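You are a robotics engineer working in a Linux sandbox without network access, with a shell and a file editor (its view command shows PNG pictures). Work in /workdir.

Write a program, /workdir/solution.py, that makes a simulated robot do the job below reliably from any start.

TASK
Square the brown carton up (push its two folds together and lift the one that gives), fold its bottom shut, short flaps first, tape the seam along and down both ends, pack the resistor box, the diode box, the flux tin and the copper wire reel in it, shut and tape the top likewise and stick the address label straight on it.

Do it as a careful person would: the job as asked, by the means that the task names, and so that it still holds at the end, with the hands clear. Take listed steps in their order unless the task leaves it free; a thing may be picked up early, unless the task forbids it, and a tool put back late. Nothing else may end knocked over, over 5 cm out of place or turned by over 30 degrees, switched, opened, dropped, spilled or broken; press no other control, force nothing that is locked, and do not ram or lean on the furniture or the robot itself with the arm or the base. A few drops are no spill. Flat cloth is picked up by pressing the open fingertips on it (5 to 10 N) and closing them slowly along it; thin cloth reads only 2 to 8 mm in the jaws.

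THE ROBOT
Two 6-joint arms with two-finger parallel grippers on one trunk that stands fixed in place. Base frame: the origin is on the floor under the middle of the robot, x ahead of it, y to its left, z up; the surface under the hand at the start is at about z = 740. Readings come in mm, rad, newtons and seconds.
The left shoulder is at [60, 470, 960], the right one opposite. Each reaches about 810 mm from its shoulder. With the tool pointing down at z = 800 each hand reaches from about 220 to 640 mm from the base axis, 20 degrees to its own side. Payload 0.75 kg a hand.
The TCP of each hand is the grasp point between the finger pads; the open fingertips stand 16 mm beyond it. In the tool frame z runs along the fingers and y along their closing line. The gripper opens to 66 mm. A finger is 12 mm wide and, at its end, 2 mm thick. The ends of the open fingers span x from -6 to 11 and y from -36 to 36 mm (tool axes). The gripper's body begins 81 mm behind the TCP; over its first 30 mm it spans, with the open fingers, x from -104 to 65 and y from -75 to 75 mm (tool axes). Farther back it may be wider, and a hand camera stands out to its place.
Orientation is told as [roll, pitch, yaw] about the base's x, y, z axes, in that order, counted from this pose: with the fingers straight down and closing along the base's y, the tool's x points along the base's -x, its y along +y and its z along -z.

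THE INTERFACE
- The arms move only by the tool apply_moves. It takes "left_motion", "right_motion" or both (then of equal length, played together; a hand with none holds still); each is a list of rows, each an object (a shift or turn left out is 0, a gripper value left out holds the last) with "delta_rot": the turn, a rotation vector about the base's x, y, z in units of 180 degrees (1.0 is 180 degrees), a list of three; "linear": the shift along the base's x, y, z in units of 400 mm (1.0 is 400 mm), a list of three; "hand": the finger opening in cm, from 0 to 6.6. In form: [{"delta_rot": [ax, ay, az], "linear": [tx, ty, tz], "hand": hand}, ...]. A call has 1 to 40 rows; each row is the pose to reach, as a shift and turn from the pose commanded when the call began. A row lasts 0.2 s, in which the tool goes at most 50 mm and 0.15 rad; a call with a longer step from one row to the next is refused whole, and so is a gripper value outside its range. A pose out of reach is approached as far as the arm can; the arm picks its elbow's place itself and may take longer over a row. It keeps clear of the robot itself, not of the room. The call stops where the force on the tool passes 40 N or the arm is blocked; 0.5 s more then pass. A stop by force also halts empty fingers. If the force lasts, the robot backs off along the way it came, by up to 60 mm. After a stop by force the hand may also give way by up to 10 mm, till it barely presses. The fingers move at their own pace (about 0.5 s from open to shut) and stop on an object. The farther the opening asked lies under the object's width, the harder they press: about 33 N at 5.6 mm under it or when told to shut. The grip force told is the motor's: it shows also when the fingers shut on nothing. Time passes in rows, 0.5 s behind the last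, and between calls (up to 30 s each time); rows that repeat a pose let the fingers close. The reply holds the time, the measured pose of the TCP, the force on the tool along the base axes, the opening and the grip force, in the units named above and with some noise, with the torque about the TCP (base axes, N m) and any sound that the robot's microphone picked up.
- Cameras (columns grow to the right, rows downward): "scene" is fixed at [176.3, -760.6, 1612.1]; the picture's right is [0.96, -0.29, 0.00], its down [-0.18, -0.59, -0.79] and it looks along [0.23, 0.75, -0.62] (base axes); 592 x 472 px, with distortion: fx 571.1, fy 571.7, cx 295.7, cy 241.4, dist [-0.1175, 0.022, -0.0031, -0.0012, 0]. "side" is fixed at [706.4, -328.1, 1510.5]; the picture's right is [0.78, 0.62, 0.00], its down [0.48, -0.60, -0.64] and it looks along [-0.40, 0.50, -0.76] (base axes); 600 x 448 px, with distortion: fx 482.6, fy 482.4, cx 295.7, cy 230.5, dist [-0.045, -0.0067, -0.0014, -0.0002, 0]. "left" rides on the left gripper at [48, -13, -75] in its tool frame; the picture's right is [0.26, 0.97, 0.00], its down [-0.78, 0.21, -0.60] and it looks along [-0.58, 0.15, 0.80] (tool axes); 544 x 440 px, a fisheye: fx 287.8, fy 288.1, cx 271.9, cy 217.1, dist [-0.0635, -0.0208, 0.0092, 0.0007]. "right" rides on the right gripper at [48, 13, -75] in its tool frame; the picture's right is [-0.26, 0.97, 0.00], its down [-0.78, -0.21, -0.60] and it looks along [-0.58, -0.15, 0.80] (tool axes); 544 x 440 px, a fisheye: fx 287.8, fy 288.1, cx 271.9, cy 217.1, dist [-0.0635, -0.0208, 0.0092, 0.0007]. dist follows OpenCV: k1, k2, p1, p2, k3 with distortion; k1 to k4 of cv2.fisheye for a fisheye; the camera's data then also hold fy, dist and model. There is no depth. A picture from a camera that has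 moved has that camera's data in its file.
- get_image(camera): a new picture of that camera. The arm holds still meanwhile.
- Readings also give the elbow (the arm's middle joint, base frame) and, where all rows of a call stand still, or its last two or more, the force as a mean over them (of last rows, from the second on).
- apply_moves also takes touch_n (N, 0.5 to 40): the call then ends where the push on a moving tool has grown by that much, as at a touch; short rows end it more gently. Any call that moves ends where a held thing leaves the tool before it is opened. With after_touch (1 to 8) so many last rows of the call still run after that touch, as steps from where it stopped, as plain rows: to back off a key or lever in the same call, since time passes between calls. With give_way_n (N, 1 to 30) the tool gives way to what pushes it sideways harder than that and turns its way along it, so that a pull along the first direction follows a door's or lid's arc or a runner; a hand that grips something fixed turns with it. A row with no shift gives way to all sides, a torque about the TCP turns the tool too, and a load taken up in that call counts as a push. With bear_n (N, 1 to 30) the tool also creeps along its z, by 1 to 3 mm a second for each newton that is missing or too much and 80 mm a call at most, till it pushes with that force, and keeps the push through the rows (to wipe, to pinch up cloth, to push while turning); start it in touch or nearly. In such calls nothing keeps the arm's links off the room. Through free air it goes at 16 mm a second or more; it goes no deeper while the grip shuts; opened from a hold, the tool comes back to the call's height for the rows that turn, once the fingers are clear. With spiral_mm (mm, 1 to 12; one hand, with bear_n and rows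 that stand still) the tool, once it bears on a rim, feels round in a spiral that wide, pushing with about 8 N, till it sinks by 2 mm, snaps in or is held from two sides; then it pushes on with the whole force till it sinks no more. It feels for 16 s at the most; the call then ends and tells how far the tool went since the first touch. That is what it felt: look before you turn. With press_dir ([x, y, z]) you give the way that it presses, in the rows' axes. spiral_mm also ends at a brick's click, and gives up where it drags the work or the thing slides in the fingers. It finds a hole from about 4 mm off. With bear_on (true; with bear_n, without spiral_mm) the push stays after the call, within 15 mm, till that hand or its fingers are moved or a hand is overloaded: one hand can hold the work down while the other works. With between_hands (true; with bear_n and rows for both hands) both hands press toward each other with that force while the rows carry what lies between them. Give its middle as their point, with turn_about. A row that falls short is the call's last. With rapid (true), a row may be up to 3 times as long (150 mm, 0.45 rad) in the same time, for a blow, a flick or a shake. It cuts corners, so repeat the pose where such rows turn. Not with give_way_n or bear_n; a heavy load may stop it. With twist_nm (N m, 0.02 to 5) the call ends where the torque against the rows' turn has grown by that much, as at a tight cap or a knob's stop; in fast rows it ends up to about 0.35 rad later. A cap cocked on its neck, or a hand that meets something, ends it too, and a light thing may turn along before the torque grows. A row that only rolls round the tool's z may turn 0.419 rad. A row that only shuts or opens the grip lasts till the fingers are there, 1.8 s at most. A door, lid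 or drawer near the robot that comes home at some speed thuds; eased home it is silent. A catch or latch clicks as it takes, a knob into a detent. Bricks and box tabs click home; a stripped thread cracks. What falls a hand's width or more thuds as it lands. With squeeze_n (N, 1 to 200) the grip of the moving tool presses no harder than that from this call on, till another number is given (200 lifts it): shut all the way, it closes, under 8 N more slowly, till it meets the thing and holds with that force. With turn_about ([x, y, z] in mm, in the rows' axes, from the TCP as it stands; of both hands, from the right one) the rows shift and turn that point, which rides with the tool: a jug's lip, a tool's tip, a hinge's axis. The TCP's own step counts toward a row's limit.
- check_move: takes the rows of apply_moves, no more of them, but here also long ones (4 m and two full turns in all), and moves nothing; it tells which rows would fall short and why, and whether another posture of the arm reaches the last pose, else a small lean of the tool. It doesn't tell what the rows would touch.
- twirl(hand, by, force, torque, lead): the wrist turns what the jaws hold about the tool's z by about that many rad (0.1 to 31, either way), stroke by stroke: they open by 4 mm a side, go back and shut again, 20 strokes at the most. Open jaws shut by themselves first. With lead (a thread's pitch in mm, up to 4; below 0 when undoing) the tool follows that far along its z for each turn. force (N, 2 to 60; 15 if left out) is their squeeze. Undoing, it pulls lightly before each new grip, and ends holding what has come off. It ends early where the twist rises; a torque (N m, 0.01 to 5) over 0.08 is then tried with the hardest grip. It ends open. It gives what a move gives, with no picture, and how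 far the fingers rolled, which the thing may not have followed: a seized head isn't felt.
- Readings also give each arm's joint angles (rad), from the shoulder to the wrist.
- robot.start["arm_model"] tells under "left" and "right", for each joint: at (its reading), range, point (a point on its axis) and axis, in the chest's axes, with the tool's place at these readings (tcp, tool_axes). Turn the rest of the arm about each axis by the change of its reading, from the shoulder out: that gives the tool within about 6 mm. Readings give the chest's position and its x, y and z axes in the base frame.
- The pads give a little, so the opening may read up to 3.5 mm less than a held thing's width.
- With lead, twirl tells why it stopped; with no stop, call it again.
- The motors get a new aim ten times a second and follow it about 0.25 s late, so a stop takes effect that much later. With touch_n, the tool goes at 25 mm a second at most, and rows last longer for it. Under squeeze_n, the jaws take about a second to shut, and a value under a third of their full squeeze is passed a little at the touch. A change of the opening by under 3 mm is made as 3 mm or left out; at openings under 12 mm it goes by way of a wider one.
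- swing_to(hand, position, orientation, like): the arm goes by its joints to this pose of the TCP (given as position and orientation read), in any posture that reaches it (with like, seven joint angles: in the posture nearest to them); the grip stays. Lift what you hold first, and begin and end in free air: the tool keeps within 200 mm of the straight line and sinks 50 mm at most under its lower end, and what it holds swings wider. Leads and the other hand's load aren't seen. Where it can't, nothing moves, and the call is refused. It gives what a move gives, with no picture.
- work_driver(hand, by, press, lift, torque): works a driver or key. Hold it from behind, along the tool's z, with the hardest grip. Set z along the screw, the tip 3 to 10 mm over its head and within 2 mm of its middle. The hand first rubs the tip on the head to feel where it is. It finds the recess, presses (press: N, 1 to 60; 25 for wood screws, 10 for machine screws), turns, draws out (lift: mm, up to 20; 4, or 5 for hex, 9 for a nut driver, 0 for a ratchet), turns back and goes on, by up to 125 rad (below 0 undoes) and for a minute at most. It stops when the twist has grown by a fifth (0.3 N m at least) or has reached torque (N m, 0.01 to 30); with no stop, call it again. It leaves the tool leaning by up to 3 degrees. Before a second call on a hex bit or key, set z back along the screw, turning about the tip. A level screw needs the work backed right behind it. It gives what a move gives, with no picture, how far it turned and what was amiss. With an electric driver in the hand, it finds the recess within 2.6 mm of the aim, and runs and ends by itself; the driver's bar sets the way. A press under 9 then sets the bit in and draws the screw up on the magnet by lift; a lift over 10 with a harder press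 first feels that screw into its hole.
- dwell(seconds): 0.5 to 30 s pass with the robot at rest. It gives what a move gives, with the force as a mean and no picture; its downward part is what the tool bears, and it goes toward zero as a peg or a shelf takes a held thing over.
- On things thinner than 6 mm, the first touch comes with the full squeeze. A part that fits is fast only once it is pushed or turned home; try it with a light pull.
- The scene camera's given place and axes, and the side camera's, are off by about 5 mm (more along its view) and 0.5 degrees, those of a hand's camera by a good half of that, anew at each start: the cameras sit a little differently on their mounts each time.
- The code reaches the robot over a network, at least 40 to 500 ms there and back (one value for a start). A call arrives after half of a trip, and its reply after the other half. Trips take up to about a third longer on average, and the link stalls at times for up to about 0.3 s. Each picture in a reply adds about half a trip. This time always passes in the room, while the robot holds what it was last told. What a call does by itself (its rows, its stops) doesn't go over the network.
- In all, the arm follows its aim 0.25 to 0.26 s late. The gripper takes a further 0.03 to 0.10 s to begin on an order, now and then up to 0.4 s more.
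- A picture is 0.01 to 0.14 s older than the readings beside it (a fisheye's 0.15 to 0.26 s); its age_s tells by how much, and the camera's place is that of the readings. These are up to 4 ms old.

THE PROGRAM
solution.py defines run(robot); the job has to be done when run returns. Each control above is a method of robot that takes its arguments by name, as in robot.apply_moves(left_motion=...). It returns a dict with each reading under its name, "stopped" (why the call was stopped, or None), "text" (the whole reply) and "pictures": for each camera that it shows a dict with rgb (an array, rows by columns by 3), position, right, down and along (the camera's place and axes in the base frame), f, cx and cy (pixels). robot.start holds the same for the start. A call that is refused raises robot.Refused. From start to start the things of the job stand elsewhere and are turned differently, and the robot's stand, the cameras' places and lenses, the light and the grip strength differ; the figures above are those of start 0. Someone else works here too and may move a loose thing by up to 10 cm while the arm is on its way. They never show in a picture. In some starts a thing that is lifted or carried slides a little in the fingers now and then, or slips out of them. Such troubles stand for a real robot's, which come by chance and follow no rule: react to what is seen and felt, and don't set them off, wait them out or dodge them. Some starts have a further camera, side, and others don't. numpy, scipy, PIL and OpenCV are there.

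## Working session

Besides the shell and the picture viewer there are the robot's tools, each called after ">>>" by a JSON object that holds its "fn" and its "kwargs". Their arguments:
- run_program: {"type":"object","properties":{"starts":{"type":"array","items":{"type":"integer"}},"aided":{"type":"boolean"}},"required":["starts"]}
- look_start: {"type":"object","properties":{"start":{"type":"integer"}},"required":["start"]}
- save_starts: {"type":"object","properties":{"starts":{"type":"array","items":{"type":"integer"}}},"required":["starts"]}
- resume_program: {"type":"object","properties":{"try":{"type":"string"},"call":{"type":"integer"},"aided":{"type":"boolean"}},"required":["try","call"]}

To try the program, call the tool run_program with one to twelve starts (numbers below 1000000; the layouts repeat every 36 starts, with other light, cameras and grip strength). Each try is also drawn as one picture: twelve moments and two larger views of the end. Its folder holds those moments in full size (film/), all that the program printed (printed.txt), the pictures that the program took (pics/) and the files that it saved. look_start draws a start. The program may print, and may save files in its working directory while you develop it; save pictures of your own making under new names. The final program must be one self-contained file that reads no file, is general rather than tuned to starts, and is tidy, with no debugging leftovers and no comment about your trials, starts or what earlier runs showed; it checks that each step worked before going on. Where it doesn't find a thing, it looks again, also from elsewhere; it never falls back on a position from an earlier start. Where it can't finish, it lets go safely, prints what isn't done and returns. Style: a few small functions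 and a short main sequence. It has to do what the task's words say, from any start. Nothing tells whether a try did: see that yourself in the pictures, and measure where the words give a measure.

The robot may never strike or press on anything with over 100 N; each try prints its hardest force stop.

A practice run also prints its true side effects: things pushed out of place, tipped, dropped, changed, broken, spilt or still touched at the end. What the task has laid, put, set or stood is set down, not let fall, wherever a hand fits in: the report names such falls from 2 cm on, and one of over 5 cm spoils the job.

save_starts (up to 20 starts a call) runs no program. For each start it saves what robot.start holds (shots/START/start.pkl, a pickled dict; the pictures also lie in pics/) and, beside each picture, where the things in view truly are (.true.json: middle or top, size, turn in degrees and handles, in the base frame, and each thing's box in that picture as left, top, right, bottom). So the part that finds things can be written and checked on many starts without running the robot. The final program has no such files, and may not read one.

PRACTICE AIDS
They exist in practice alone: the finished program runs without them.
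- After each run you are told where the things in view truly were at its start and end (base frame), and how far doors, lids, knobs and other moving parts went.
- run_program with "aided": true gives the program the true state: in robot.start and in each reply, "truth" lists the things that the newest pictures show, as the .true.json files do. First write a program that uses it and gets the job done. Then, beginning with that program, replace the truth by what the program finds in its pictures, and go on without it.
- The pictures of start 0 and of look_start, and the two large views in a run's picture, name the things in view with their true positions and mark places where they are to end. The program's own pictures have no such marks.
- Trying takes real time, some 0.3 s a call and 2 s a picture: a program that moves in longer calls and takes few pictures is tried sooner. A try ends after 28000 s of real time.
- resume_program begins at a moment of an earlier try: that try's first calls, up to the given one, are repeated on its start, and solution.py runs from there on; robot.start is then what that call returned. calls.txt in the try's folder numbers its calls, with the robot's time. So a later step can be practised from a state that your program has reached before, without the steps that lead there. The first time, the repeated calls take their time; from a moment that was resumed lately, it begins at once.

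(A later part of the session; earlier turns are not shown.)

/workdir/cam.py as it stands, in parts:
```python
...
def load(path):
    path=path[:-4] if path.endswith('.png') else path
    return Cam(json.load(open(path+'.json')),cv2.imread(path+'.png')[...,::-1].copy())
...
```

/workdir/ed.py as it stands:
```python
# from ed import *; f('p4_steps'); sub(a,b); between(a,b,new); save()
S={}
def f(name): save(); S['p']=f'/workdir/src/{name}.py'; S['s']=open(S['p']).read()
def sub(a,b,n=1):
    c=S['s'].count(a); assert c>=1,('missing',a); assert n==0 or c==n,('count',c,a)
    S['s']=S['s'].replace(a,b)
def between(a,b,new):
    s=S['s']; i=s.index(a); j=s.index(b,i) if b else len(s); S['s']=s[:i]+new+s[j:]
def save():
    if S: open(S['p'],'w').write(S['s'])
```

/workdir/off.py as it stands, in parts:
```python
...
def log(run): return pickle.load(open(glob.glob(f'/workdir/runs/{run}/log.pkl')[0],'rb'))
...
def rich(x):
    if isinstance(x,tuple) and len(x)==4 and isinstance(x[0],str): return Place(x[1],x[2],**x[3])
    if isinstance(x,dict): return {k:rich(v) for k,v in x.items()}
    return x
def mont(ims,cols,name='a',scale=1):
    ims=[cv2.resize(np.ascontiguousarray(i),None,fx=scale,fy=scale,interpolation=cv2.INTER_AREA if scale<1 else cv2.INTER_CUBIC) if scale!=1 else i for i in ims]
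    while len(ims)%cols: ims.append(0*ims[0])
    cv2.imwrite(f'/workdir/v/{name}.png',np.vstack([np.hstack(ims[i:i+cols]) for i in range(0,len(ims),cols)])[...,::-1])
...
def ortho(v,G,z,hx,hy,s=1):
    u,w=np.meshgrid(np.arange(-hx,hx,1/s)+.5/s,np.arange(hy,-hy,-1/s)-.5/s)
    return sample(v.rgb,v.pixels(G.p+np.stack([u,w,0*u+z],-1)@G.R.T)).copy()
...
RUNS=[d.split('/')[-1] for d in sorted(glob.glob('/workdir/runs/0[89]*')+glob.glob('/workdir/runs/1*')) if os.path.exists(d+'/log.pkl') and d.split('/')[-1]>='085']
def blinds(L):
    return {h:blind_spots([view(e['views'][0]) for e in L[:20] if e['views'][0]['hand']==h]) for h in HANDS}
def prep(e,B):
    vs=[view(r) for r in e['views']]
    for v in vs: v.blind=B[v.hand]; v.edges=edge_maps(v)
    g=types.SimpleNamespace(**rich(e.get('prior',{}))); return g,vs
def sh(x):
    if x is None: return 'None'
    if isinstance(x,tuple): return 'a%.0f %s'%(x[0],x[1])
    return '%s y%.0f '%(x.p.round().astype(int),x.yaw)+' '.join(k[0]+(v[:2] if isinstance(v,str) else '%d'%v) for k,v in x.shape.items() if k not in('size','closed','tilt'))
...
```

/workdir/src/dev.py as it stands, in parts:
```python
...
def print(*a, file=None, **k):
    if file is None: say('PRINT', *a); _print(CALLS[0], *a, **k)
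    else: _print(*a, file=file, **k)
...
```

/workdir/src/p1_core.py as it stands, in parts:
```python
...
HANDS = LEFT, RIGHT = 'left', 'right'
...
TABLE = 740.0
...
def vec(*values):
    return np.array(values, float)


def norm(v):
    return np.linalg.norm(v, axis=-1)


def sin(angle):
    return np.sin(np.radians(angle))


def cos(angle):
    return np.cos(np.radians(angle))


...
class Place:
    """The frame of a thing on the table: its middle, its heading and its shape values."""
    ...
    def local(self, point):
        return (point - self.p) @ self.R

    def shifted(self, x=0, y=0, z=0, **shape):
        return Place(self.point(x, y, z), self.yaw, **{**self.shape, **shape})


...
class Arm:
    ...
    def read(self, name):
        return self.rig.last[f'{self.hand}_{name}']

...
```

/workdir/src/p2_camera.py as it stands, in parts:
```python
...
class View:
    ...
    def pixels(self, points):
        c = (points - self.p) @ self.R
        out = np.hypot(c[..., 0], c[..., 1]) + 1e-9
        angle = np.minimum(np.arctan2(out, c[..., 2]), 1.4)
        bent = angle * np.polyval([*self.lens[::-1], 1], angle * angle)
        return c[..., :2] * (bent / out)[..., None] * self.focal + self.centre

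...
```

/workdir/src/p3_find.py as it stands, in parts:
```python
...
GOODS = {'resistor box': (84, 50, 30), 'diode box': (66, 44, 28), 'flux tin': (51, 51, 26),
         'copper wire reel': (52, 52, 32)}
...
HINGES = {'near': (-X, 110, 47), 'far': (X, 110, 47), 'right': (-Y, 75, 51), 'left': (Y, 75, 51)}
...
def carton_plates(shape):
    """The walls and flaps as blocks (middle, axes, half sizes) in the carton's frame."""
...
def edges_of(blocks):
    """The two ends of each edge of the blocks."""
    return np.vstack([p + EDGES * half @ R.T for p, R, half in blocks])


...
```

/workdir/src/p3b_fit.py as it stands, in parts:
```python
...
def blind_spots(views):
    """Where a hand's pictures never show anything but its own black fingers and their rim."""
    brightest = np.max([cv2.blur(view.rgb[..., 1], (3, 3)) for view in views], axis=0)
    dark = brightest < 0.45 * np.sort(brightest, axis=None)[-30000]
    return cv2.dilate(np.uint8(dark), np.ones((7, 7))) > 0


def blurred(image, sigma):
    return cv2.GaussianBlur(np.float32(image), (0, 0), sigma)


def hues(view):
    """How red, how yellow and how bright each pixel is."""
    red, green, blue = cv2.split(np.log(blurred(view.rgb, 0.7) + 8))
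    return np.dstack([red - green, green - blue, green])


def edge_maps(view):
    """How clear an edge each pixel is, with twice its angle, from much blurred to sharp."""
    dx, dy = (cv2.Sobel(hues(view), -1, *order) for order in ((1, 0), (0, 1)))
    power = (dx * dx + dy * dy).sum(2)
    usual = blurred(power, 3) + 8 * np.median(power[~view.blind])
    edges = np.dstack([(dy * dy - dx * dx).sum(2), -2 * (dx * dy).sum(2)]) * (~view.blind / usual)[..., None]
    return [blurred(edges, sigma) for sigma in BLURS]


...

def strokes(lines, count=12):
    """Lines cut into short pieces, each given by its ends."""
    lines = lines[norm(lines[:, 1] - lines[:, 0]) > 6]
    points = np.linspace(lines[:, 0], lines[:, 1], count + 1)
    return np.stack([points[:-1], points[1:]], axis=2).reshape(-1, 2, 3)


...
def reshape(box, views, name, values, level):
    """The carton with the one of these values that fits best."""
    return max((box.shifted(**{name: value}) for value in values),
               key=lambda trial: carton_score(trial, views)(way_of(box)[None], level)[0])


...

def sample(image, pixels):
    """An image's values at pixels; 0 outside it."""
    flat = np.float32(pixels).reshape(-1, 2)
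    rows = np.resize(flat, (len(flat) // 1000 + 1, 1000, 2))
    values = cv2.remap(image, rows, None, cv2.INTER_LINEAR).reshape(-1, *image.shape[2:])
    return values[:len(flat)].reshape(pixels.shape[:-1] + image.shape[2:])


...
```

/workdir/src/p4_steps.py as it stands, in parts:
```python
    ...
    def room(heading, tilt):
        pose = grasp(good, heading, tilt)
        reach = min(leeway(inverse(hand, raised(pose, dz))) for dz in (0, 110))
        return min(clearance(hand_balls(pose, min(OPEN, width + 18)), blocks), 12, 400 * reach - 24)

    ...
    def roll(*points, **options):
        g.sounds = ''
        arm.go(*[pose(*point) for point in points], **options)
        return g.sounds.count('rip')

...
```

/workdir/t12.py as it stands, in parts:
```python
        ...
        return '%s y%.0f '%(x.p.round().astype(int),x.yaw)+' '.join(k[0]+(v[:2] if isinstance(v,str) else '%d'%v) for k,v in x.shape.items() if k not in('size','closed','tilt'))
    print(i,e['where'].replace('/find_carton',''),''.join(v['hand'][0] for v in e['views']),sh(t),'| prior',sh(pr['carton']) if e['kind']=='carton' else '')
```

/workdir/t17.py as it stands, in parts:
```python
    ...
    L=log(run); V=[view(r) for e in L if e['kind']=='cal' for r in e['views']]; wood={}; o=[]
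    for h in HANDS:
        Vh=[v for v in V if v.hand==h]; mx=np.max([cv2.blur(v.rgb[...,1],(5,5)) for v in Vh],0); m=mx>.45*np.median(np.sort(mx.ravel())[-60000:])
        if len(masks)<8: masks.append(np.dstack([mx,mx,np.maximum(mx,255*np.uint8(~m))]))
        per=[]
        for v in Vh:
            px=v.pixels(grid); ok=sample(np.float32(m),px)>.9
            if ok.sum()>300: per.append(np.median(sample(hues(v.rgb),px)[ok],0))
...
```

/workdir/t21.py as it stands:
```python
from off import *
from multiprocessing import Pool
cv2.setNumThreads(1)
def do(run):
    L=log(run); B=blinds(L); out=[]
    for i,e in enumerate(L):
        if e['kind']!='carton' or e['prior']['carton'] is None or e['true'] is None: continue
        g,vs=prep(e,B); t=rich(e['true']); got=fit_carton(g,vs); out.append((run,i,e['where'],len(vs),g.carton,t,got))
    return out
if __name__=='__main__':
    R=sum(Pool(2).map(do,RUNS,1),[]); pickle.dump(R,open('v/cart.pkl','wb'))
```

```bash
cd /workdir; cat > ed1.py <<'E'
from ed import *
f('p3b_fit')
between('def strokes','def sample','''def strokes(lines, count=8):
    """Lines cut into short pieces, each given by its ends."""
    lines = lines[norm(lines[:, 1] - lines[:, 0]) > 6]
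    points = np.linspace(lines[:, 0], lines[:, 1], count + 1)
    return np.stack([points[:-1], points[1:]], axis=2).reshape(-1, 2, 3)


def in_sight(eye, pieces, blocks):
    """The pieces that no block hides from an eye."""
    p, R, half = map(np.array, zip(*blocks))
    start, way = (eye - p)[:, None] @ R, (pieces.mean(1) - eye) @ R + 1e-9
    reach = (half[:, None] - 0.3) / abs(way)
    enter, leave = (-start / way - reach).max(2), (-start / way + reach).min(2)
    return pieces[~(enter < np.minimum(leave, 1)).any(0)]


def placed(points, ways, z):
    """Points of a thing for each of its ways (x, y, yaw) to stand."""
    R = Rotation.from_euler('z', ways[:, 2:], degrees=True).as_matrix()
    moved = points.reshape(-1, 3) @ R.transpose(0, 2, 1) + np.c_[ways[:, :2], np.full(len(ways), z)][:, None]
    return moved.reshape(len(ways), *points.shape)


def shares(ends):
    """A weight for each piece in a picture, so that pieces on top of each other count once."""
    a, b = np.complex64(ends @ (1, 1j)).T
    run = b - a + 0.01
    off = ((a + b)[:, None] - (a + b)) / (2 * run)
    i, j = np.nonzero((abs(off.real) < 0.5) & (abs(off.imag) < 6 / abs(run)))
    return 1 / np.bincount(i, np.exp(-(off.imag[i, j] * abs(run[j])) ** 2 / 8) * np.cos(np.angle(run[i] / run[j])) ** 8)


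def on_edges(view, pieces, level):
    """How many pixels of each piece's length lie on edges that run its way, and how many could."""
    ends = view.pixels(pieces)
    run, middle = (ends[..., 1, :] - ends[..., 0, :]) @ (1, 1j) + 0.01, (ends[..., 0, :] + ends[..., 1, :]) / 2
    found = sample(view.edges[level], middle)
    return (found[..., :2] @ (1, -1j) * run * run).real / abs(run), found[..., 2] * abs(run)


def search(score, ways, step, levels=(0, 1, 1, 2, 2, 3, 3, 3)):
    """Keep the ways that score best and try others round them, in ever sharper pictures."""
    rng = np.random.default_rng(0)
    for level in levels:
        best = ways[np.argsort(-score(ways, level))[:10]]
        ways = np.vstack([best, np.repeat(best, 9, axis=0) + rng.normal(size=(90, len(step))) * step * BLURS[level]])
    return best[0]


def round_about(way, spread, count):
    return np.vstack([way, way + np.random.default_rng(0).uniform(-1, 1, (count, len(way))) * spread])


def way_of(place):
    return vec(*place.p[:2], place.yaw)


def moved_to(place, way):
    return Place((*way[:2], place.p[2]), way[2], **place.shape)


def carton_score(box, views, doubt=0.2):
    """A function that tells how well a carton of this shape fits at ways near its own."""
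    plates, shown = carton_plates(box.shape), []
    pieces = strokes(edges_of(plates))
    for view in views:
        its = in_sight(box.local(view.p), pieces, plates)
        shown.append((view, its, shares(view.pixels(box.p + its @ box.R.T))))

    def score(ways, level):
        return sum(np.array(on_edges(view, placed(its, ways, box.p[2]), level)) @ weights for view, its, weights in shown)
    return score


def align(box, views, spread, count, levels):
    score = carton_score(box, views)
    return moved_to(box, search(lambda ways, level: score(ways, level)[0], round_about(way_of(box), spread, count),
                                vec(0.6, 0.6, 0.3), levels))


def merit(box, views, level):
    return carton_score(box, views)(way_of(box)[None], level)[:, 0]


def refine(expected, views):
    """Move the carton, shear it and turn its flaps till it fits."""
    def best(trials, level):
        return max(trials, key=lambda box: merit(box, views, level)[0]
                   - 0.3 * sum(abs(box.shape[flap] - expected.shape[flap]) for flap in HINGES))

    shear = expected.shape['shear']
    box = best([align(expected.shifted(shear=shear + more), views, (30, 30, 10), 400, (0, 1, 1, 2, 2))
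                for more in ((-6, 0, 6) if shear > 10 else (0,))], 2)
    for level, changes in ((1, range(-54, 55, 6)), (2, range(-9, 10, 3)), (3, range(-2, 3))):
        if shear > 10:
            box = best([box.shifted(shear=box.shape['shear'] + more / 3) for more in changes], level)
        for flap in HINGES if box.shape['lie'] == 'standing' else ():
            box = best([box.shifted(**{flap: min(box.shape[flap] + more, 110)}) for more in changes], level)
        box = align(box, views, vec(1, 1, 0.5) * BLURS[level], 60, (level,) * 3)
    return box


def fit_carton(g, views):
    box = refine(g.carton, views)
    found, length = merit(box, views, 3)
    box.quality = found / length, found
    return box


''')
sub('''    edges = np.dstack([(dy * dy - dx * dx).sum(2), -2 * (dx * dy).sum(2)]) * (~view.blind / usual)[..., None]
''','''    edges = np.dstack([(dy * dy - dx * dx).sum(2), -2 * (dx * dy).sum(2), usual]) * (~view.blind / usual)[..., None]
''')
save()
E
python3 ed1.py
cat > t22.py <<'E'
from off import *
R=pickle.load(open('v/cart.pkl','rb')); n=0; Q={}
for run in RUNS:
    r=[x for x in R if x[0]==run]
    if not r: continue
    D=np.array([[*(got.p-t.p)[:2],got.yaw-t.yaw]+[got.shape[k]-t.shape[k] for k in ('shear',*HINGES)] if got else [99]*8 for _,_,_,_,p,t,got in r]); m=np.median(D,0); m[3:]=0
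    for x,d in zip(r,D):
        if x[5].shape['left']>30: d[4:6]=0
        bad=(abs(d-m)>(5,5,2,5,9,9,9,9)).any()
        if bad:
            n+=1
            if n<30: print(run[1:3]+'_'+run[9:],x[1],x[2].replace('/find_carton','')[:12],x[3],np.round(d-m).astype(int),sh(x[5])[14:],x[6] and '%.2f'%x[6].quality[0])
        else: Q.setdefault((x[2],x[3]),[]).append(x[6].quality[0])
print(n,'bad of',len(R))
for k,q in Q.items(): print(k,len(q),'%.2f %.2f %.2f'%tuple(np.percentile(q,(0,50,100))))
E
time OMP_NUM_THREADS=1 python3 t21.py; python3 t22.py
```

```text
86_13 41 tape 1 [ -1   3   0   0   0   0 -16  -2] y34 lst s87 n101 f98 r90 l90 0.93
86_24 40 fold_shorts 2 [  0  -1   1  -1   2 -17   0   0] y30 lst s87 n63 f122 r-1 l-1 0.92
86_25 37 square_up 2 [-3 54 -1 72  0  0  0  0] y2 lly s2 n0 f0 r0 l0 0.28
86_25 41 square_up 2 [10 66  3 84  0  0  0  0] y-6 lly s2 n0 f0 r0 l0 0.23
86_4 31 square_up 2 [-5 68  0 87  0  0  0  0] y-1 lly s2 n0 f0 r0 l0 0.24
86_4 35 push_shorts_ 1 [  0   2  -1  -2   2   9   0 -10] y32 lst s78 n0 f0 r0 l0 0.60
86_6 50 tape 1 [ 6  6  0  5  0  0  5 -2] y35 lst s87 n97 f96 r90 l90 1.11
88_1 44 tape 2 [  0   0   0   0   0   0  -2 -19] y30 lst s87 n99 f97 r90 l90 1.01
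88_1 45 tip_over 2 [ -1  -1   0  -1   0   0 -14  16] y1 lst s87 n99 f97 r90 l90 0.95
88_1 69 tape 2 [ -1   0   0  -1   0   0 -16 -22] y31 lst s92 n99 f98 r90 l90 1.05
89_0 58 tape/line_up 2 [  0  -1   0  -1   0   0  -2 -19] y34 lst s87 n97 f98 r90 l90 1.00
89_0 59 tape 1 [  0   1   0  -1   0   0 -16  16] y34 lst s87 n97 f98 r90 l90 1.11
89_0 65 tape/line_up 2 [  0   0   0  -1   0   0  -1 -19] y34 lst s87 n97 f98 r90 l90 1.00
89_0 66 tape 1 [  1   1   0  -1   0   0 -14  20] y34 lst s87 n97 f98 r90 l90 1.08
89_17 35 push_shorts_ 1 [ 0  5 -1  1  0  4 -1  1] y33 lst s76 n0 f0 r0 l0 0.55
89_17 36 push_shorts_ 1 [-6 -6 -1 -6  6 -2  2 -1] y34 lst s88 n46 f0 r0 l0 0.73
89_21 52 tape 1 [  0   0   0   0   0   0 -16  -2] y33 lst s87 n99 f96 r90 l90 0.96
89_21 58 tape/line_up 2 [  0   0   0  -1   0   0 -15 -20] y32 lst s87 n99 f96 r90 l90 0.87
89_21 59 tape 1 [  2   1   0   1   0   0 -14  16] y33 lst s87 n99 f96 r90 l90 1.08
89_25 43 tape 1 [ 7  7  0  5  0  0 -2 -3] y33 lst s87 n99 f100 r90 l90 1.15
89_25 49 tape/untaped 2 [  0   1   0  -1   0   0 -15 -19] y33 lst s87 n99 f100 r90 l90 0.92
89_25 51 tip_over 2 [ -1   1   1  -1   0   0 -15  14] y0 lst s87 n99 f100 r90 l90 1.05
89_25 75 tape 1 [  1   1  -1   1   0   0 -42  -2] y31 lst s91 n98 f90 r90 l90 1.17
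89_25 77 tape/line_up 2 [-1  0  0 -1  0  0 18  1] y31 lst s91 n98 f88 r50 l50 1.20
89_25 80 tape/line_up 2 [-1  0  0 -1  0  0 18  1] y31 lst s91 n98 f88 r50 l50 1.21
89_25 81 tape 1 [  1   0   0   0   0   0 -42  -2] y31 lst s91 n98 f90 r90 l90 1.15
89_28 50 tape/line_up 2 [  0   0   0  -1   0   0 -13 -19] y36 lst s87 n99 f100 r90 l90 0.89
89_28 51 tape 1 [  0   1   0  -1   0   0 -16  15] y35 lst s87 n99 f100 r90 l90 1.14
89_28 57 tape/line_up 2 [ -1   0   0   0   0   0  -3 -19] y36 lst s87 n99 f100 r90 l90 1.01
33 bad of 285
('square_up/lay_ready/find_carton', 2) 70 0.40 0.55 0.62
('square_up/find_carton', 2) 14 0.69 0.81 0.96
('push_shorts_singly/find_carton', 1) 38 0.50 0.88 1.12
('fold_shorts/find_carton', 2) 45 0.71 0.93 1.19
('fold_longs/find_carton', 2) 16 0.93 1.02 1.22
('tape/find_carton', 1) 20 0.93 1.07 1.36
('tape/line_up/find_carton', 2) 24 0.82 1.01 1.22
('tip_over/find_carton', 2) 3 0.75 0.78 0.79
('stand_on_bottom/find_carton', 2) 3 0.82 0.82 0.85
('pack_all/splay/find_carton', 2) 3 0.98 1.00 1.05
('pack_all/haul/find_carton', 2) 7 0.90 0.96 1.06
('pack_all/pack/find_carton', 2) 9 0.92 0.97 1.03
real	1m56.939s
user	3m36.704s
sys	0m2.182s
```

```bash
cd /workdir; cat > t23.py <<'E'
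from off import *
rows=[]
for run in ('089_start0','089_start17','089_start31','089_start25'):
    L=log(run); ims=[]
    for name in GOODS:
        es=[e for e in L if e['kind']=='good' and e['args'][0]==name and e['true']]
        e=es[0]; t=rich(e['true']); c=[x for x in es if len(x['views'])==1]
        for x,r in [(e,e['views'][0]),(e,e['views'][1])]+[((c or es)[-1],(c or es)[-1]['views'][0])]:
            t=rich(x['true']); ims.append(ortho(view(r),t,GOODS[name][2]/2,65,55,1.2))
    rows+=ims
mont(rows,12)
a=cv2.imread('v/a.png'); ims=[]
for run in ('089_start0','089_start17','089_start31'):
    L=log(run); e=[e for e in L if e['kind']=='label'][0]; t=rich(e['true'])
    ims+=[ortho(view(r),t,0,130,100,1.2) for r in e['views']]
mont(ims,6); b=cv2.imread('v/a.png'); ims=[]
for run in ('089_start0','089_start17','089_start31','089_start21'):
    L=log(run); e=[e for e in L if e['kind']=='gun'][0]; t=rich(e['true'])
    ims+=[ortho(view(r),t,18,195,100,1.2) for r in e['views']]
mont(ims,4); c=cv2.imread('v/a.png'); cv2.imwrite('v/a.png',np.vstack([a,b,c]))
E
python3 t23.py
```

```text
(no output)
```

View /workdir/v/a.png

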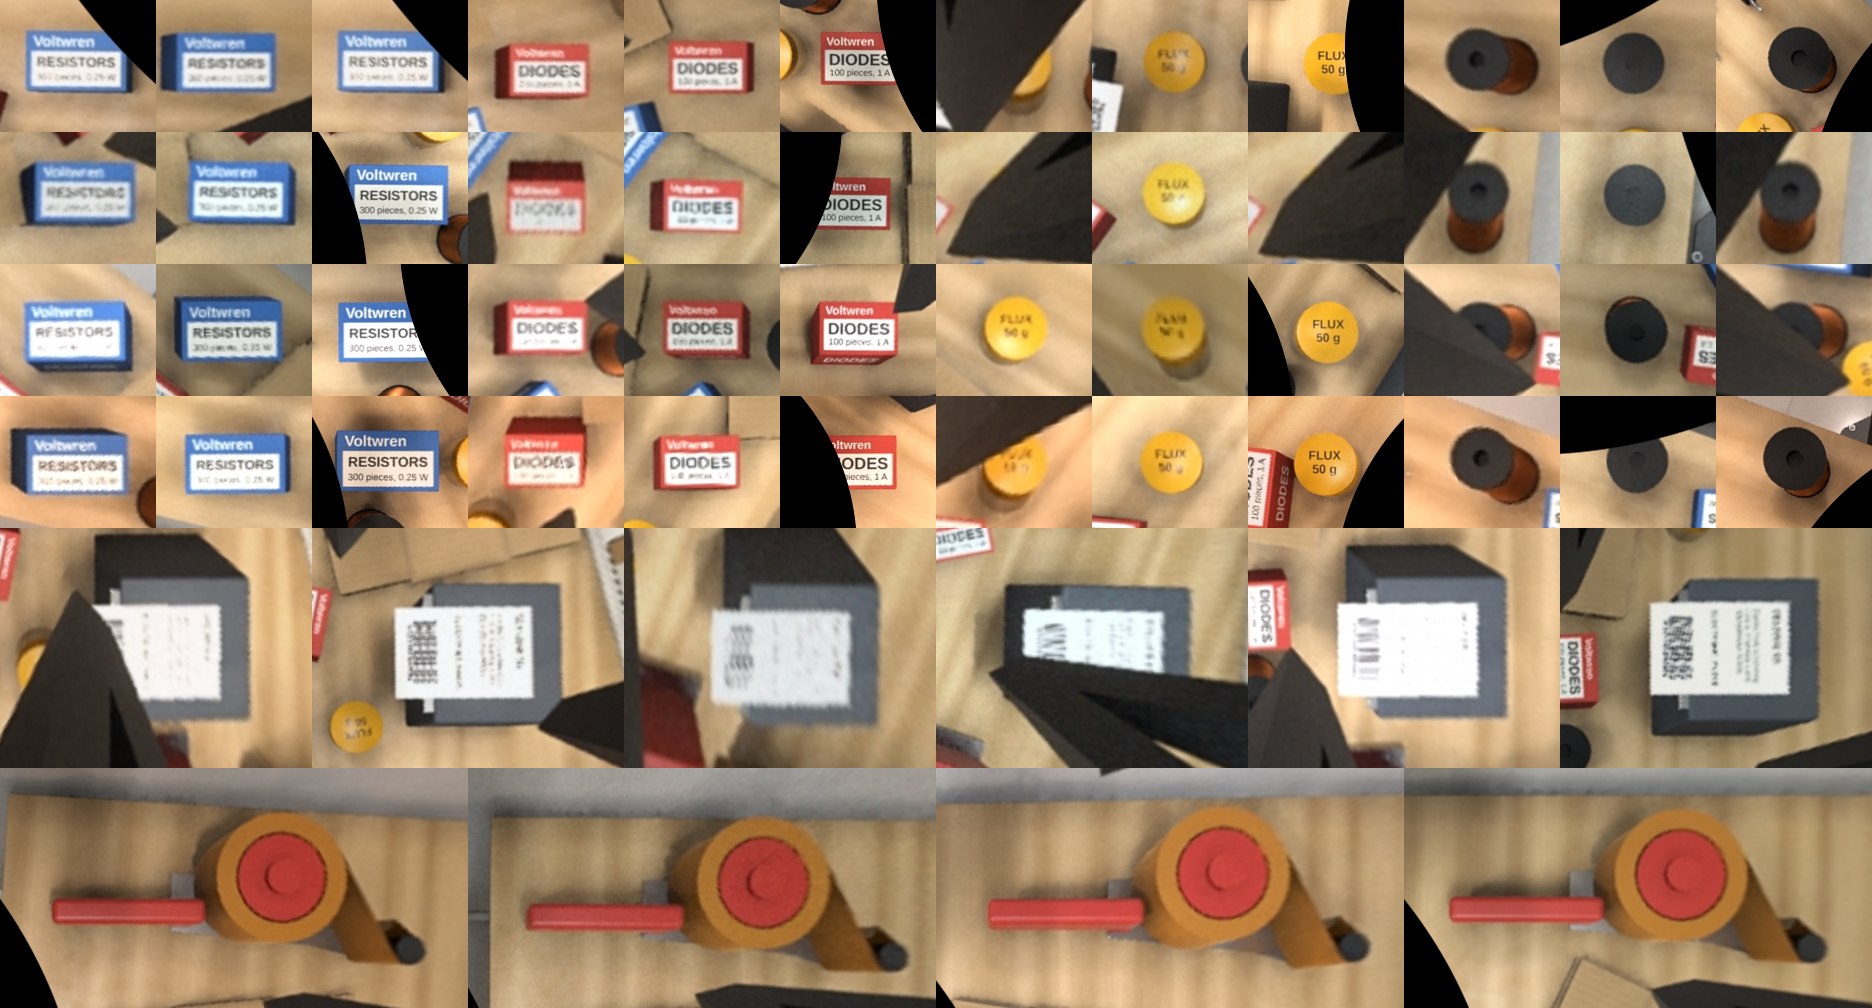

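```bash
cd /workdir; cat > ed1.py <<'E'
from ed import *
f('p3b_fit')
between('def fit_carton','def sample','''def fit_carton(g, views):
    box = refine(g.carton, views)
    found, length = merit(box, views, 3)
    box.quality = found / length, found
    return box


# Colours as hues() tells them, less the table's, and how much each of the three values may differ.
TINTS = {'blue': ((-0.6, -0.73, -0.3), (0.3, 0.35, 0.8)), 'red': ((0.68, -0.2, -0.65), (0.3, 0.25, 0.8)),
         'yellow': ((0.1, 0.9, 0), (0.2, 0.45, 0.6)), 'orange': ((0.22, 0.5, -0.4), (0.15, 0.3, 0.6)),
         'black': ((-0.18, -0.29, -1.5), (0.2, 0.2, 0.7)), 'slate': ((-0.25, -0.4, -0.8), (0.2, 0.2, 0.5)),
         'pale': ((-0.18, -0.3, 0.2), (0.18, 0.18, 0.6))}


def wood_colour(views):
    spots = np.mgrid[300:640:10, -130:580:10, TABLE:TABLE + 1].reshape(3, -1).T
    found = np.vstack([sample(hues(view) * ~view.blind[..., None], view.pixels(spots)) for view in views])
    return np.median(found[found[:, 2] > 3], axis=0)


def tint_maps(view, tint, wanted):
    """How much each pixel has a tint, or lacks it, from much blurred to sharp."""
    middle, spread = TINTS[tint]
    like = np.exp(-norm((hues(view) - view.wood - middle) / spread) ** 4 / 4)
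    return [blurred((like if wanted else 1 - like) * ~view.blind, sigma) for sigma in BLURS]


def rectangle(x, y, z, half_x, half_y):
    corners = (x, y, z) + vec((-1, -1, 0), (1, -1, 0), (1, 1, 0), (-1, 1, 0)) * (half_x, half_y, 0)
    return strokes(np.stack([corners, np.roll(corners, 1, axis=0)], axis=1), 6)


def circle(x, y, z, radius):
    angles = np.arange(0, 360, 15)[:, None] + (0, 15)
    return (x, y, z) + radius * np.dstack([cos(angles), sin(angles), 0 * angles])


def good_pattern(name):
    """The edges of a good's top, and lines on and round it with the tint that they have or lack."""
    (x, y, z), tint = vec(*GOODS[name]) / 2, dict(zip(GOODS, ('blue', 'red', 'yellow', 'black')))[name]
    if x == y:
        return [circle(0, 0, z, x)], [(circle(0, 0, z, x - 5), tint, True), (circle(0, 0, z, x + 6), tint, False)]
    return ([rectangle(0, 0, z, x, y), rectangle(0, -0.24 * y, z, x - 3, 0.62 * y)],
            [(rectangle(0, 0, z, x - 1.5, y - 1.5), tint, True), (rectangle(0, -0.24 * y, z, x - 7, 0.4 * y), 'pale', True)])


LABEL = [rectangle(0, 0, 0, 57, 38)], [(rectangle(0, 0, 0, 52, 33), 'pale', True), (rectangle(0, 0, 0, 62, 43), 'pale', False)]
GUN = ([rectangle(-89, -18, 15, 64, 11), circle(39, 9.5, 25, 36), circle(39, 9.5, 25, 53), circle(142.5, -51.5, 27, 11)],
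       [(rectangle(-89, -18, 18, 59, 6), 'red', True), (circle(39, 9.5, 25, 30), 'red', True),
        (circle(39, 9.5, 25, 45), 'orange', True)])


def pattern_score(pattern, views, place):
    """A function that tells for each view how well a pattern fits; place(points, ways) puts it in the room."""
    pieces, patches = np.vstack(pattern[0]), pattern[1]
    maps = [[tint_maps(view, *patch[1:]) for patch in patches] for view in views]

    def score(ways, level):
        edges, spots, rows = place(pieces, ways), [place(patch[0].mean(1), ways) for patch in patches], []
        for view, tints in zip(views, maps):
            found, length = np.sum(on_edges(view, edges, level), axis=-1)
            colours = [sample(tint[level], view.pixels(points)).mean(1) for tint, points in zip(tints, spots)]
            rows.append(np.prod(colours, axis=0) ** (1 / len(colours)) * (0.3 + found / (length + 20)))
        return np.array(rows)
    return score


def locate(pattern, views, z, low, high, yaws, **shape):
    """The place between two corners of the table where a pattern fits, if it does anywhere."""
    score = pattern_score(pattern, views, lambda points, ways: placed(points, ways, z))
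    ways = np.mgrid[low[0]:high[0]:7, low[1]:high[1]:7, :1].reshape(3, -1).T + (0, 0, np.mean(yaws))
    ways = ways[np.argsort(-score(ways, 0).sum(0))[:150]]
    ways = np.vstack([ways * (1, 1, 0) + (0, 0, yaw) for yaw in yaws])
    way = search(lambda ways, level: score(ways, level).sum(0), ways, vec(0.6, 0.6, np.ptp(yaws) ** 0.5 / 15),
                 (1, 1, 1, 2, 2, 3, 3, 3))
    r = Place((*way[:2], z), way[2], **shape)
    r.quality = score(way[None], 3)[:, 0]
    return r


def fit_good(g, name, views):
    length, width, height = size = GOODS[name]
    yaws = range(-180, 180, 15) if length > width else [0]
    return locate(good_pattern(name), views, TABLE + height / 2, (230, -200), (720, 420), yaws, size=size)


def fit_label(g, views):
    return locate(LABEL, views, TABLE + 75, (400, -150), (680, 220), range(-30, 31, 10))


def fit_gun(g, views):
    return locate(GUN, views, TABLE + 29, (300, 400), (620, 700), range(-40, 41, 8))


''')
save()
E
python3 ed1.py
python3 - <<'E'
s=open('/workdir/off.py').read()
s=s.replace("""    return {h:blind_spots([view(e['views'][0]) for e in L[:20] if e['views'][0]['hand']==h]) for h in HANDS}""","""    B={}
    for h in HANDS:
        vs=[view(e['views'][0]) for e in L[:20] if e['views'][0]['hand']==h]; b=blind_spots(vs)
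        for v in vs: v.blind=b
        B[h]=b,wood_colour(vs)
    return B""").replace("v.blind=B[v.hand];","v.blind,v.wood=B[v.hand];")
open('/workdir/off.py','w').write(s)
E
cat > t24.py <<'E'
from off import *
from multiprocessing import Pool
cv2.setNumThreads(1)
KINDS=sys.argv[1].split(',')
def do(run):
    L=log(run); B=blinds(L); out=[]
    for i,e in enumerate(L):
        if e['kind'] not in KINDS or e['true'] is None or (e['kind']=='gun' and run<'088'): continue
        g,vs=prep(e,B); t=rich(e['true']); t0=time.time(); got=globals()['fit_'+e['kind']](g,*e['args'],vs); out.append((run,i,(*e['args'],e['kind'])[0],len(vs),time.time()-t0,t,got))
    return out
if __name__=='__main__':
    R=sum(Pool(2).map(do,RUNS,1),[]); pickle.dump(R,open('v/good.pkl','wb'))
E
cat > t25.py <<'E'
from off import *
R=pickle.load(open('v/good.pkl','rb')); n=0; Q={}
for run in RUNS:
    r=[x for x in R if x[0]==run]
    if not r: continue
    D=np.array([[*(got.p-t.p)[:2],0 if k[0] in 'fc' else (got.yaw-t.yaw+90)%180-90] if got else [99]*3 for _,_,k,_,_,t,got in r]); m=np.median(D,0)
    for x,d in zip(r,D):
        if (abs(d-m)>(8,8,5)).any():
            n+=1
            if n<30: print(run[1:3]+'_'+run[9:],x[1],x[2],x[3],np.round(d-m).astype(int),sh(x[5]),x[6] and np.round(x[6].quality*100))
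        else: Q.setdefault((x[2],x[3]),[]).append((x[6].quality.max(),x[4],*abs(d-m),*(x[5].R.T@(*(d-m)[:2],0))[:2]))
print(n,'bad of',len(R))
for k,q in sorted(Q.items()): q=np.array(q); print(k,len(q),'q %.2f %.2f %.2f'%tuple(np.percentile(q[:,0],(0,10,50))),'t %.1f'%q[:,1].mean(),'err',np.median(q[:,2:5],0),q[:,2:5].max(0),'bias',q[:,5:].mean(0))
E
time OMP_NUM_THREADS=1 python3 t24.py good,label,gun; python3 t25.py
```

```text
85_13 23 resistor box 2 [13 -2  0] [296  14 755] y74  [63. 88.]
85_24 23 resistor box 2 [-12   2   1] [359  74 755] y-103  [77. 61.]
85_24 27 resistor box 2 [-12   2   1] [359  74 755] y-103  [77. 61.]
85_24 28 resistor box 1 [ -4 -15   0] [359  74 755] y-103  [69.]
85_25 23 resistor box 2 [-13  -3   0] [315  19 755] y-76  [76. 80.]
85_25 27 resistor box 2 [-13  -3   0] [315  19 755] y-76  [76. 80.]
85_4 29 resistor box 1 [  0 -15   0] [334 -30 755] y-89  [63.]
85_6 23 resistor box 2 [ 14 -11   1] [318  26 755] y92  [27. 26.]
85_6 27 resistor box 2 [ 14 -11   1] [318  26 755] y92  [27. 26.]
85_6 28 resistor box 1 [13 -1  2] [318  26 755] y92  [64.]
86_13 23 resistor box 2 [14 -1  0] [296  14 755] y74  [68. 82.]
86_24 23 resistor box 2 [-13   2   0] [359  74 755] y-103  [80. 57.]
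86_24 27 resistor box 2 [-13   2   0] [359  74 755] y-103  [80. 57.]
86_24 28 resistor box 1 [ -4 -14   0] [359  74 755] y-103  [69.]
86_24 32 resistor box 1 [-23  -7 -86] [395  -4 755] y60  [31.]
86_25 23 resistor box 2 [-13  -3   1] [315  19 755] y-76  [76. 80.]
86_25 27 resistor box 2 [-13  -3   1] [315  19 755] y-76  [76. 80.]
86_4 29 resistor box 1 [  0 -15   0] [333 -30 755] y-89  [66.]
86_6 23 resistor box 2 [285 -34  84] [318  26 755] y92  [25. 17.]
86_6 25 flux tin 2 [-8  1  0] [475 -75 753] y89  [  0. 154.]
86_6 27 resistor box 2 [285 -34  84] [318  26 755] y92  [25. 17.]
88_0 23 resistor box 2 [13 -1  0] [322 143 755] y92  [62. 72.]
88_0 27 resistor box 2 [13 -1  0] [322 143 755] y92  [62. 72.]
88_0 34 resistor box 2 [13  0  0] [322 143 755] y92  [71. 65.]
88_0 38 resistor box 2 [13  0  0] [322 143 755] y92  [69. 61.]
88_0 40 resistor box 1 [ 14 -12   0] [364 -19 783] y-32  [86.]
88_0 42 resistor box 1 [  9 -14  -1] [364 -19 783] y-32  [96.]
88_0 43 resistor box 1 [18  6 -2] [367 -78 786] y91  [42.]
88_1 50 resistor box 1 [-12  -3   2] [595 183 755] y-86  [47.]
62 bad of 340
('copper wire reel', 1) 8 q 1.92 1.93 2.15 t 0.1 err [2.7 1.3 0. ] [4.5 2.7 0.3] bias [1.5 1.4]
('copper wire reel', 2) 31 q 1.05 1.59 1.70 t 0.2 err [0.6 1.2 0.2] [5.  4.2 0.8] bias [ 0.  -0.3]
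('diode box', 1) 42 q 0.91 1.09 1.55 t 0.2 err [0.7 1.  0.3] [3.9 3.  1.3] bias [ 0.7 -0.1]
('diode box', 2) 47 q 0.92 1.04 1.22 t 0.3 err [0.3 0.2 0.2] [6.9 1.7 0.8] bias [ 0.1 -0.4]
('flux tin', 1) 11 q 1.42 1.44 1.77 t 0.1 err [0.7 0.7 0. ] [3.6 1.  0.2] bias [ 0.5 -0.2]
('flux tin', 2) 32 q 1.47 1.54 1.76 t 0.2 err [0.6 0.5 0.1] [3.3 2.6 0.8] bias [ 0.2 -0.4]
('gun', 1) 25 q 1.51 1.56 1.76 t 0.2 err [1.9 0.9 0.5] [6.  6.6 3.3] bias [-1.1 -0.3]
('label', 2) 27 q 0.76 0.99 1.23 t 0.1 err [0.8 0.7 0.2] [7.8 3.6 1.2] bias [-0.8  0.7]
('resistor box', 1) 30 q 0.46 1.07 1.39 t 0.2 err [0.8 0.6 0.2] [6.4 6.7 4.9] bias [-1.  -0.8]
('resistor box', 2) 25 q 1.04 1.07 1.39 t 0.3 err [0.7 0.2 0.2] [3.7 2.5 0.9] bias [ 0.5 -0.7]
real	0m50.752s
user	1m31.420s
sys	0m5.572s
```

```bash
cd /workdir; cat > t26.py <<'E'
from off import *
seen=set()
for run in RUNS:
    st=run.split('start')[1]
    L=log(run)
    if st in seen or not any(e['kind']=='good' for e in L): continue
    seen.add(st); B=blinds(L); o=[]
    for name,pts in (('resistor box',[(30,17,15),(33,15,15)]),('resistor box',[(-36,-6,15),(36,-6,15)]),('diode box',[(25,15,14),(28,13,14)]),('flux tin',[(17,0,13),(-17,0,13),(0,17,13),(0,-17,13)]),('copper wire reel',[(17,0,16),(-17,0,16),(0,17,16),(0,-17,16)])):
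        e=[e for e in L if e['kind']=='good' and e['args'][0]==name][0]; g,vs=prep(e,B); t=rich(e['true']); got=fit_good(g,name,vs)
        p=got.p if norm(got.p-t.p)<9 else t.p
        for v in vs: o.append(','.join('%d'%x for x in 100*(np.median(sample(hues(v),v.pixels(p+np.array(pts)@t.R.T)),0)-v.wood)))
    print(st,*[(B[h][1]*100).round().astype(int) for h in HANDS],' | '.join(o))
E
python3 t26.py
```

```text
11 [ 24  37 505] [ 21  37 502] -52,-70,-12 | -10,-21,-113 | -27,-41,39 | -25,-40,32 | 66,-18,-54 | 70,-18,-65 | -2,-7,-105 | 11,90,1 | -17,-28,-110 | -17,-29,-111
13 [ 14  29 528] [ 15  26 522] -59,-67,-14 | -61,-71,-37 | -22,-36,18 | -28,-42,-7 | 53,-18,-39 | 68,-17,-68 | -8,-17,-114 | 10,79,-6 | -16,-27,-110 | -17,-27,-97
24 [ 22  30 521] [ 19  30 511] -54,-66,-20 | -57,-70,-17 | -26,-40,4 | -32,-45,13 | 55,-17,-44 | 60,-19,-43 | -10,-19,-106 | 2,55,19 | -17,-30,-120 | -17,-29,-96
25 [ 29  37 509] [ 19  32 514] -58,-73,-17 | -60,-74,-24 | -30,-39,39 | -25,-38,32 | 61,-19,-43 | 69,-18,-51 | 0,48,15 | 9,85,12 | -17,-30,-90 | -18,-30,-105
4 [ 23  33 505] [ 18  33 502] -56,-71,-22 | -64,-75,-27 | -25,-39,26 | -26,-41,21 | 65,-19,-55 | 70,-19,-59 | -8,-20,-125 | 11,88,1 | -17,-29,-96 | -18,-31,-107
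6 [ 20  34 502] [ 21  35 502] -56,-71,-23 | -57,-71,-18 | -27,-40,23 | -26,-41,21 | 48,-13,-76 | 67,-20,-53 | -10,-20,-111 | 3,65,30 | -17,-26,-171 | -16,-31,-77
0 [ 21  31 512] [ 19  31 503] -48,-62,-81 | -55,-70,-29 | -27,-40,20 | -15,-28,15 | 61,-19,-58 | 64,-21,-59 | -3,-2,-87 | 10,68,-1 | -19,-29,-106 | -17,-29,-94
1 [ 15  30 516] [ 18  30 511] -66,-74,-21 | -70,-77,-30 | -25,-38,29 | -24,-38,23 | 49,-17,-66 | 61,-21,-62 | 9,76,10 | 10,93,0 | -17,-30,-127 | -17,-30,-135
17 [ 16  28 512] [ 13  27 501] -18,-29,22 | -18,-28,53 | -29,-44,15 | -28,-40,34 | 63,-18,-50 | 68,-19,-40 | -6,-14,-110 | 0,53,37 | -16,-28,-103 | -17,-30,-69
31 [ 17  27 514] [ 15  30 494] -59,-71,-6 | -67,-76,-24 | -23,-33,34 | -22,-35,42 | 68,-19,-49 | 72,-19,-64 | 2,86,22 | 11,99,11 | -14,-26,-96 | -19,-29,-126
21 [ 16  30 512] [ 20  33 503] -60,-74,-25 | -61,-76,-23 | -23,-37,34 | -23,-36,46 | -9,-18,-103 | 66,-21,-48 | 5,84,23 | 5,97,28 | -18,-30,-118 | -18,-30,-89
23 [ 11  26 506] [ 20  35 479] -57,-72,-7 | -66,-78,-25 | -19,-32,42 | -23,-36,46 | 62,-21,-35 | 75,-17,-60 | -10,-21,-96 | 9,85,18 | -17,-29,-79 | -19,-30,-117
28 [ 17  30 522] [ 19  31 519] -58,-72,-37 | -56,-72,-32 | -33,-45,-2 | -23,-39,2 | -7,-15,-108 | 63,-20,-49 | -7,-17,-126 | 0,52,19 | -17,-29,-114 | -17,-29,-87
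```

```bash
cd /workdir; cat > ed1.py <<'E'
from ed import *
f('p3b_fit')
between('def search','def round_about','''def search(score, ways, step, rounds):
    """Improve the best ways by trying others round each; a round gives the sharpness and how many are kept."""
    rng = np.random.default_rng(0)
    for level, kept in rounds:
        best = ways[np.argsort(-score(ways, level))[:kept], None]
        near = np.hstack([best, best + rng.normal(size=(len(best), 16 + 60 // kept, 3)) * step * BLURS[level]])
        ways = near[range(len(best)), score(near.reshape(-1, 3), level).reshape(len(best), -1).argmax(1)]
    return ways[0]


WIDE = (1, 40), (1, 20), (2, 10), (2, 5), (3, 2), (3, 1), (3, 1)


''')
sub('''def align(box, views, spread, count, levels):''','''def align(box, views, spread, count, rounds):''')
sub('''vec(0.6, 0.6, 0.3), levels))''','''vec(0.6, 0.6, 0.3), rounds))''')
sub('''400, (0, 1, 1, 2, 2))''','''400, ((0, 8), (1, 4), (1, 2), (2, 1)))''')
sub('''60, (level,) * 3)''','''60, [(level, 1)] * 2)''')
sub('''np.ptp(yaws) ** 0.5 / 15),
                 (1, 1, 1, 2, 2, 3, 3, 3))''','''np.ptp(yaws) ** 0.5 / 20), WIDE)''')
sub("'pale': ((-0.18, -0.3, 0.2)","'pale': ((-0.22, -0.35, 0.2)")
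sub("((0.1, 0.9, 0), (0.2, 0.45, 0.6))","((0.08, 0.85, 0), (0.2, 0.4, 0.6))")
save()
E
python3 ed1.py; time OMP_NUM_THREADS=1 python3 t24.py good,label,gun; python3 t25.py
```

```text
85_13 23 resistor box 2 [13 -2  0] [296  14 755] y74  [65. 86.]
85_24 23 resistor box 2 [-12   2   1] [359  74 755] y-103  [79. 61.]
85_24 27 resistor box 2 [-12   2   1] [359  74 755] y-103  [79. 61.]
85_24 28 resistor box 1 [ -4 -15   0] [359  74 755] y-103  [67.]
85_25 23 resistor box 2 [-13  -3   0] [315  19 755] y-76  [79. 80.]
85_25 27 resistor box 2 [-13  -3   0] [315  19 755] y-76  [79. 80.]
85_4 29 resistor box 1 [  0 -13   0] [334 -30 755] y-89  [62.]
85_6 23 resistor box 2 [13 -8  0] [318  26 755] y92  [28. 32.]
85_6 27 resistor box 2 [13 -8  0] [318  26 755] y92  [28. 32.]
85_6 28 resistor box 1 [12 -1  2] [318  26 755] y92  [64.]
86_13 23 resistor box 2 [14 -1  0] [296  14 755] y74  [68. 81.]
86_24 23 resistor box 2 [-12   3   0] [359  74 755] y-103  [80. 58.]
86_24 27 resistor box 2 [-12   3   0] [359  74 755] y-103  [80. 58.]
86_24 28 resistor box 1 [ -4 -15   0] [359  74 755] y-103  [68.]
86_24 32 resistor box 1 [-23  -6 -87] [395  -4 755] y60  [31.]
86_25 23 resistor box 2 [-13  -3   1] [315  19 755] y-76  [79. 80.]
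86_25 27 resistor box 2 [-13  -3   1] [315  19 755] y-76  [79. 80.]
86_4 29 resistor box 1 [  0 -15   0] [333 -30 755] y-89  [64.]
86_6 23 resistor box 2 [-16  18  87] [318  26 755] y92  [28. 19.]
86_6 27 resistor box 2 [-16  18  87] [318  26 755] y92  [28. 19.]
86_6 28 resistor box 1 [14 -1  0] [318  26 755] y92  [65.]
86_6 29 resistor box 1 [11 -3  6] [413 -84 755] y88  [45.]
88_0 23 resistor box 2 [13  0  0] [322 143 755] y92  [77. 65.]
88_0 27 resistor box 2 [13  0  0] [322 143 755] y92  [77. 65.]
88_0 34 resistor box 2 [13  0  0] [322 143 755] y92  [82. 61.]
88_0 38 resistor box 2 [13 -2  1] [322 143 755] y92  [45. 77.]
88_0 40 resistor box 1 [ 14 -12  -1] [364 -19 783] y-32  [83.]
88_0 42 resistor box 1 [  9 -14  -1] [364 -19 783] y-32  [95.]
88_0 43 resistor box 1 [18  9 -2] [367 -78 786] y91  [40.]
61 bad of 340
('copper wire reel', 1) 8 q 1.92 1.93 2.15 t 0.1 err [2.7 1.4 0. ] [4.5 2.7 0.2] bias [1.4 1.4]
('copper wire reel', 2) 31 q 1.05 1.59 1.70 t 0.2 err [0.6 1.2 0.1] [3.1 3.9 0.9] bias [ 0.  -0.1]
('diode box', 1) 41 q 0.90 1.09 1.52 t 0.2 err [0.9 1.  0.3] [4.  3.  1.1] bias [ 0.7 -0.2]
('diode box', 2) 47 q 0.86 1.05 1.19 t 0.4 err [0.3 0.3 0.2] [1.7 1.7 0.8] bias [ 0.1 -0.2]
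('flux tin', 1) 11 q 1.42 1.43 1.78 t 0.1 err [0.7 0.7 0. ] [3.6 1.1 0.1] bias [ 0.5 -0.1]
('flux tin', 2) 33 q 1.49 1.56 1.76 t 0.2 err [0.6 0.4 0.1] [3.4 2.8 0.9] bias [ 0.2 -0.3]
('gun', 1) 25 q 1.50 1.57 1.76 t 0.2 err [1.9 0.7 0.4] [5.9 6.5 3.4] bias [-1.  -0.4]
('label', 2) 27 q 0.76 0.99 1.23 t 0.2 err [0.7 0.7 0.2] [2.9 3.6 1. ] bias [-0.6  0.6]
('resistor box', 1) 30 q 0.74 1.07 1.37 t 0.2 err [0.6 0.6 0.3] [4.4 6.7 0.9] bias [-1.1 -0.5]
('resistor box', 2) 26 q 1.08 1.12 1.41 t 0.4 err [0.6 0.2 0.3] [3.9 3.6 2.8] bias [ 0.4 -0.8]
real	0m54.450s
user	1m39.817s
sys	0m5.288s
```

```bash
cd /workdir; cat > ed1.py <<'E'
from ed import *
f('p3b_fit')
sub('''[(rectangle(0, 0, z, x - 1.5, y - 1.5), tint, True), (rectangle(0, -0.24 * y, z, x - 7, 0.4 * y), 'pale', True)])''',
'''[(rectangle(0, 0, z, x - 1.5, y - 1.5), tint, True), (rectangle(x / 2, 0.7 * y, z, x / 3, 2), tint, True),
             (rectangle(0, -0.24 * y, z, x - 7, 0.4 * y), 'pale', True)])''')
sub("lines = lines[norm(lines[:, 1] - lines[:, 0]) > 6]\n    points","points")
sub("""    pieces = strokes(edges_of(plates))
""","""    lines = edges_of(plates)
    pieces = strokes(lines[norm(lines[:, 1] - lines[:, 0]) > 6])
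""")
sub('[:150]]','[:400]]')
save()
E
python3 ed1.py; time OMP_NUM_THREADS=1 python3 t24.py good; python3 t25.py
```

```text
86_11 30 diode box 1 [  43 -130  -60] [482 -64 754] y150  [41.]
88_0 40 resistor box 1 [ 14 -11   0] [364 -19 783] y-32  [90.]
88_0 42 resistor box 1 [  9 -13   0] [364 -19 783] y-32  [102.]
88_0 43 resistor box 1 [ 9 17 -1] [367 -78 786] y91  [93.]
89_0 40 diode box 1 [10 -6  0] [351 -15 754] y150  [37.]
89_21 33 diode box 1 [  44 -103   33] [460 -61 754] y151  [29.]
6 bad of 280
('copper wire reel', 1) 8 q 1.92 1.93 2.15 t 0.1 err [2.8 1.6 0.1] [4.6 3.4 0.3] bias [1.9 1.4]
('copper wire reel', 2) 31 q 1.05 1.59 1.70 t 0.2 err [0.6 0.9 0.3] [2.9 3.8 1. ] bias [ 0.2 -0. ]
('diode box', 1) 39 q 0.60 1.05 1.43 t 0.3 err [0.6 1.  0.2] [3.8 3.7 1. ] bias [ 0.6 -0.2]
('diode box', 2) 47 q 0.97 1.06 1.15 t 0.6 err [0.3 0.2 0.2] [1.6 2.4 0.7] bias [ 0.  -0.1]
('flux tin', 1) 11 q 1.42 1.43 1.78 t 0.1 err [0.5 0.8 0. ] [4.  1.7 0.3] bias [ 0.6 -0.5]
('flux tin', 2) 33 q 1.49 1.56 1.76 t 0.2 err [0.7 0.3 0.2] [3.1 2.8 1. ] bias [ 0.4 -0.4]
('resistor box', 1) 45 q 0.92 1.09 1.36 t 0.4 err [0.6 0.6 0.2] [2.6 3.9 0.9] bias [-0.5 -0.3]
('resistor box', 2) 60 q 1.19 1.21 1.36 t 0.7 err [0.7 0.4 0.1] [3.8 3.1 0.9] bias [ 0.1 -0.6]
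real	1m10.778s
user	2m4.586s
sys	0m9.115s
```

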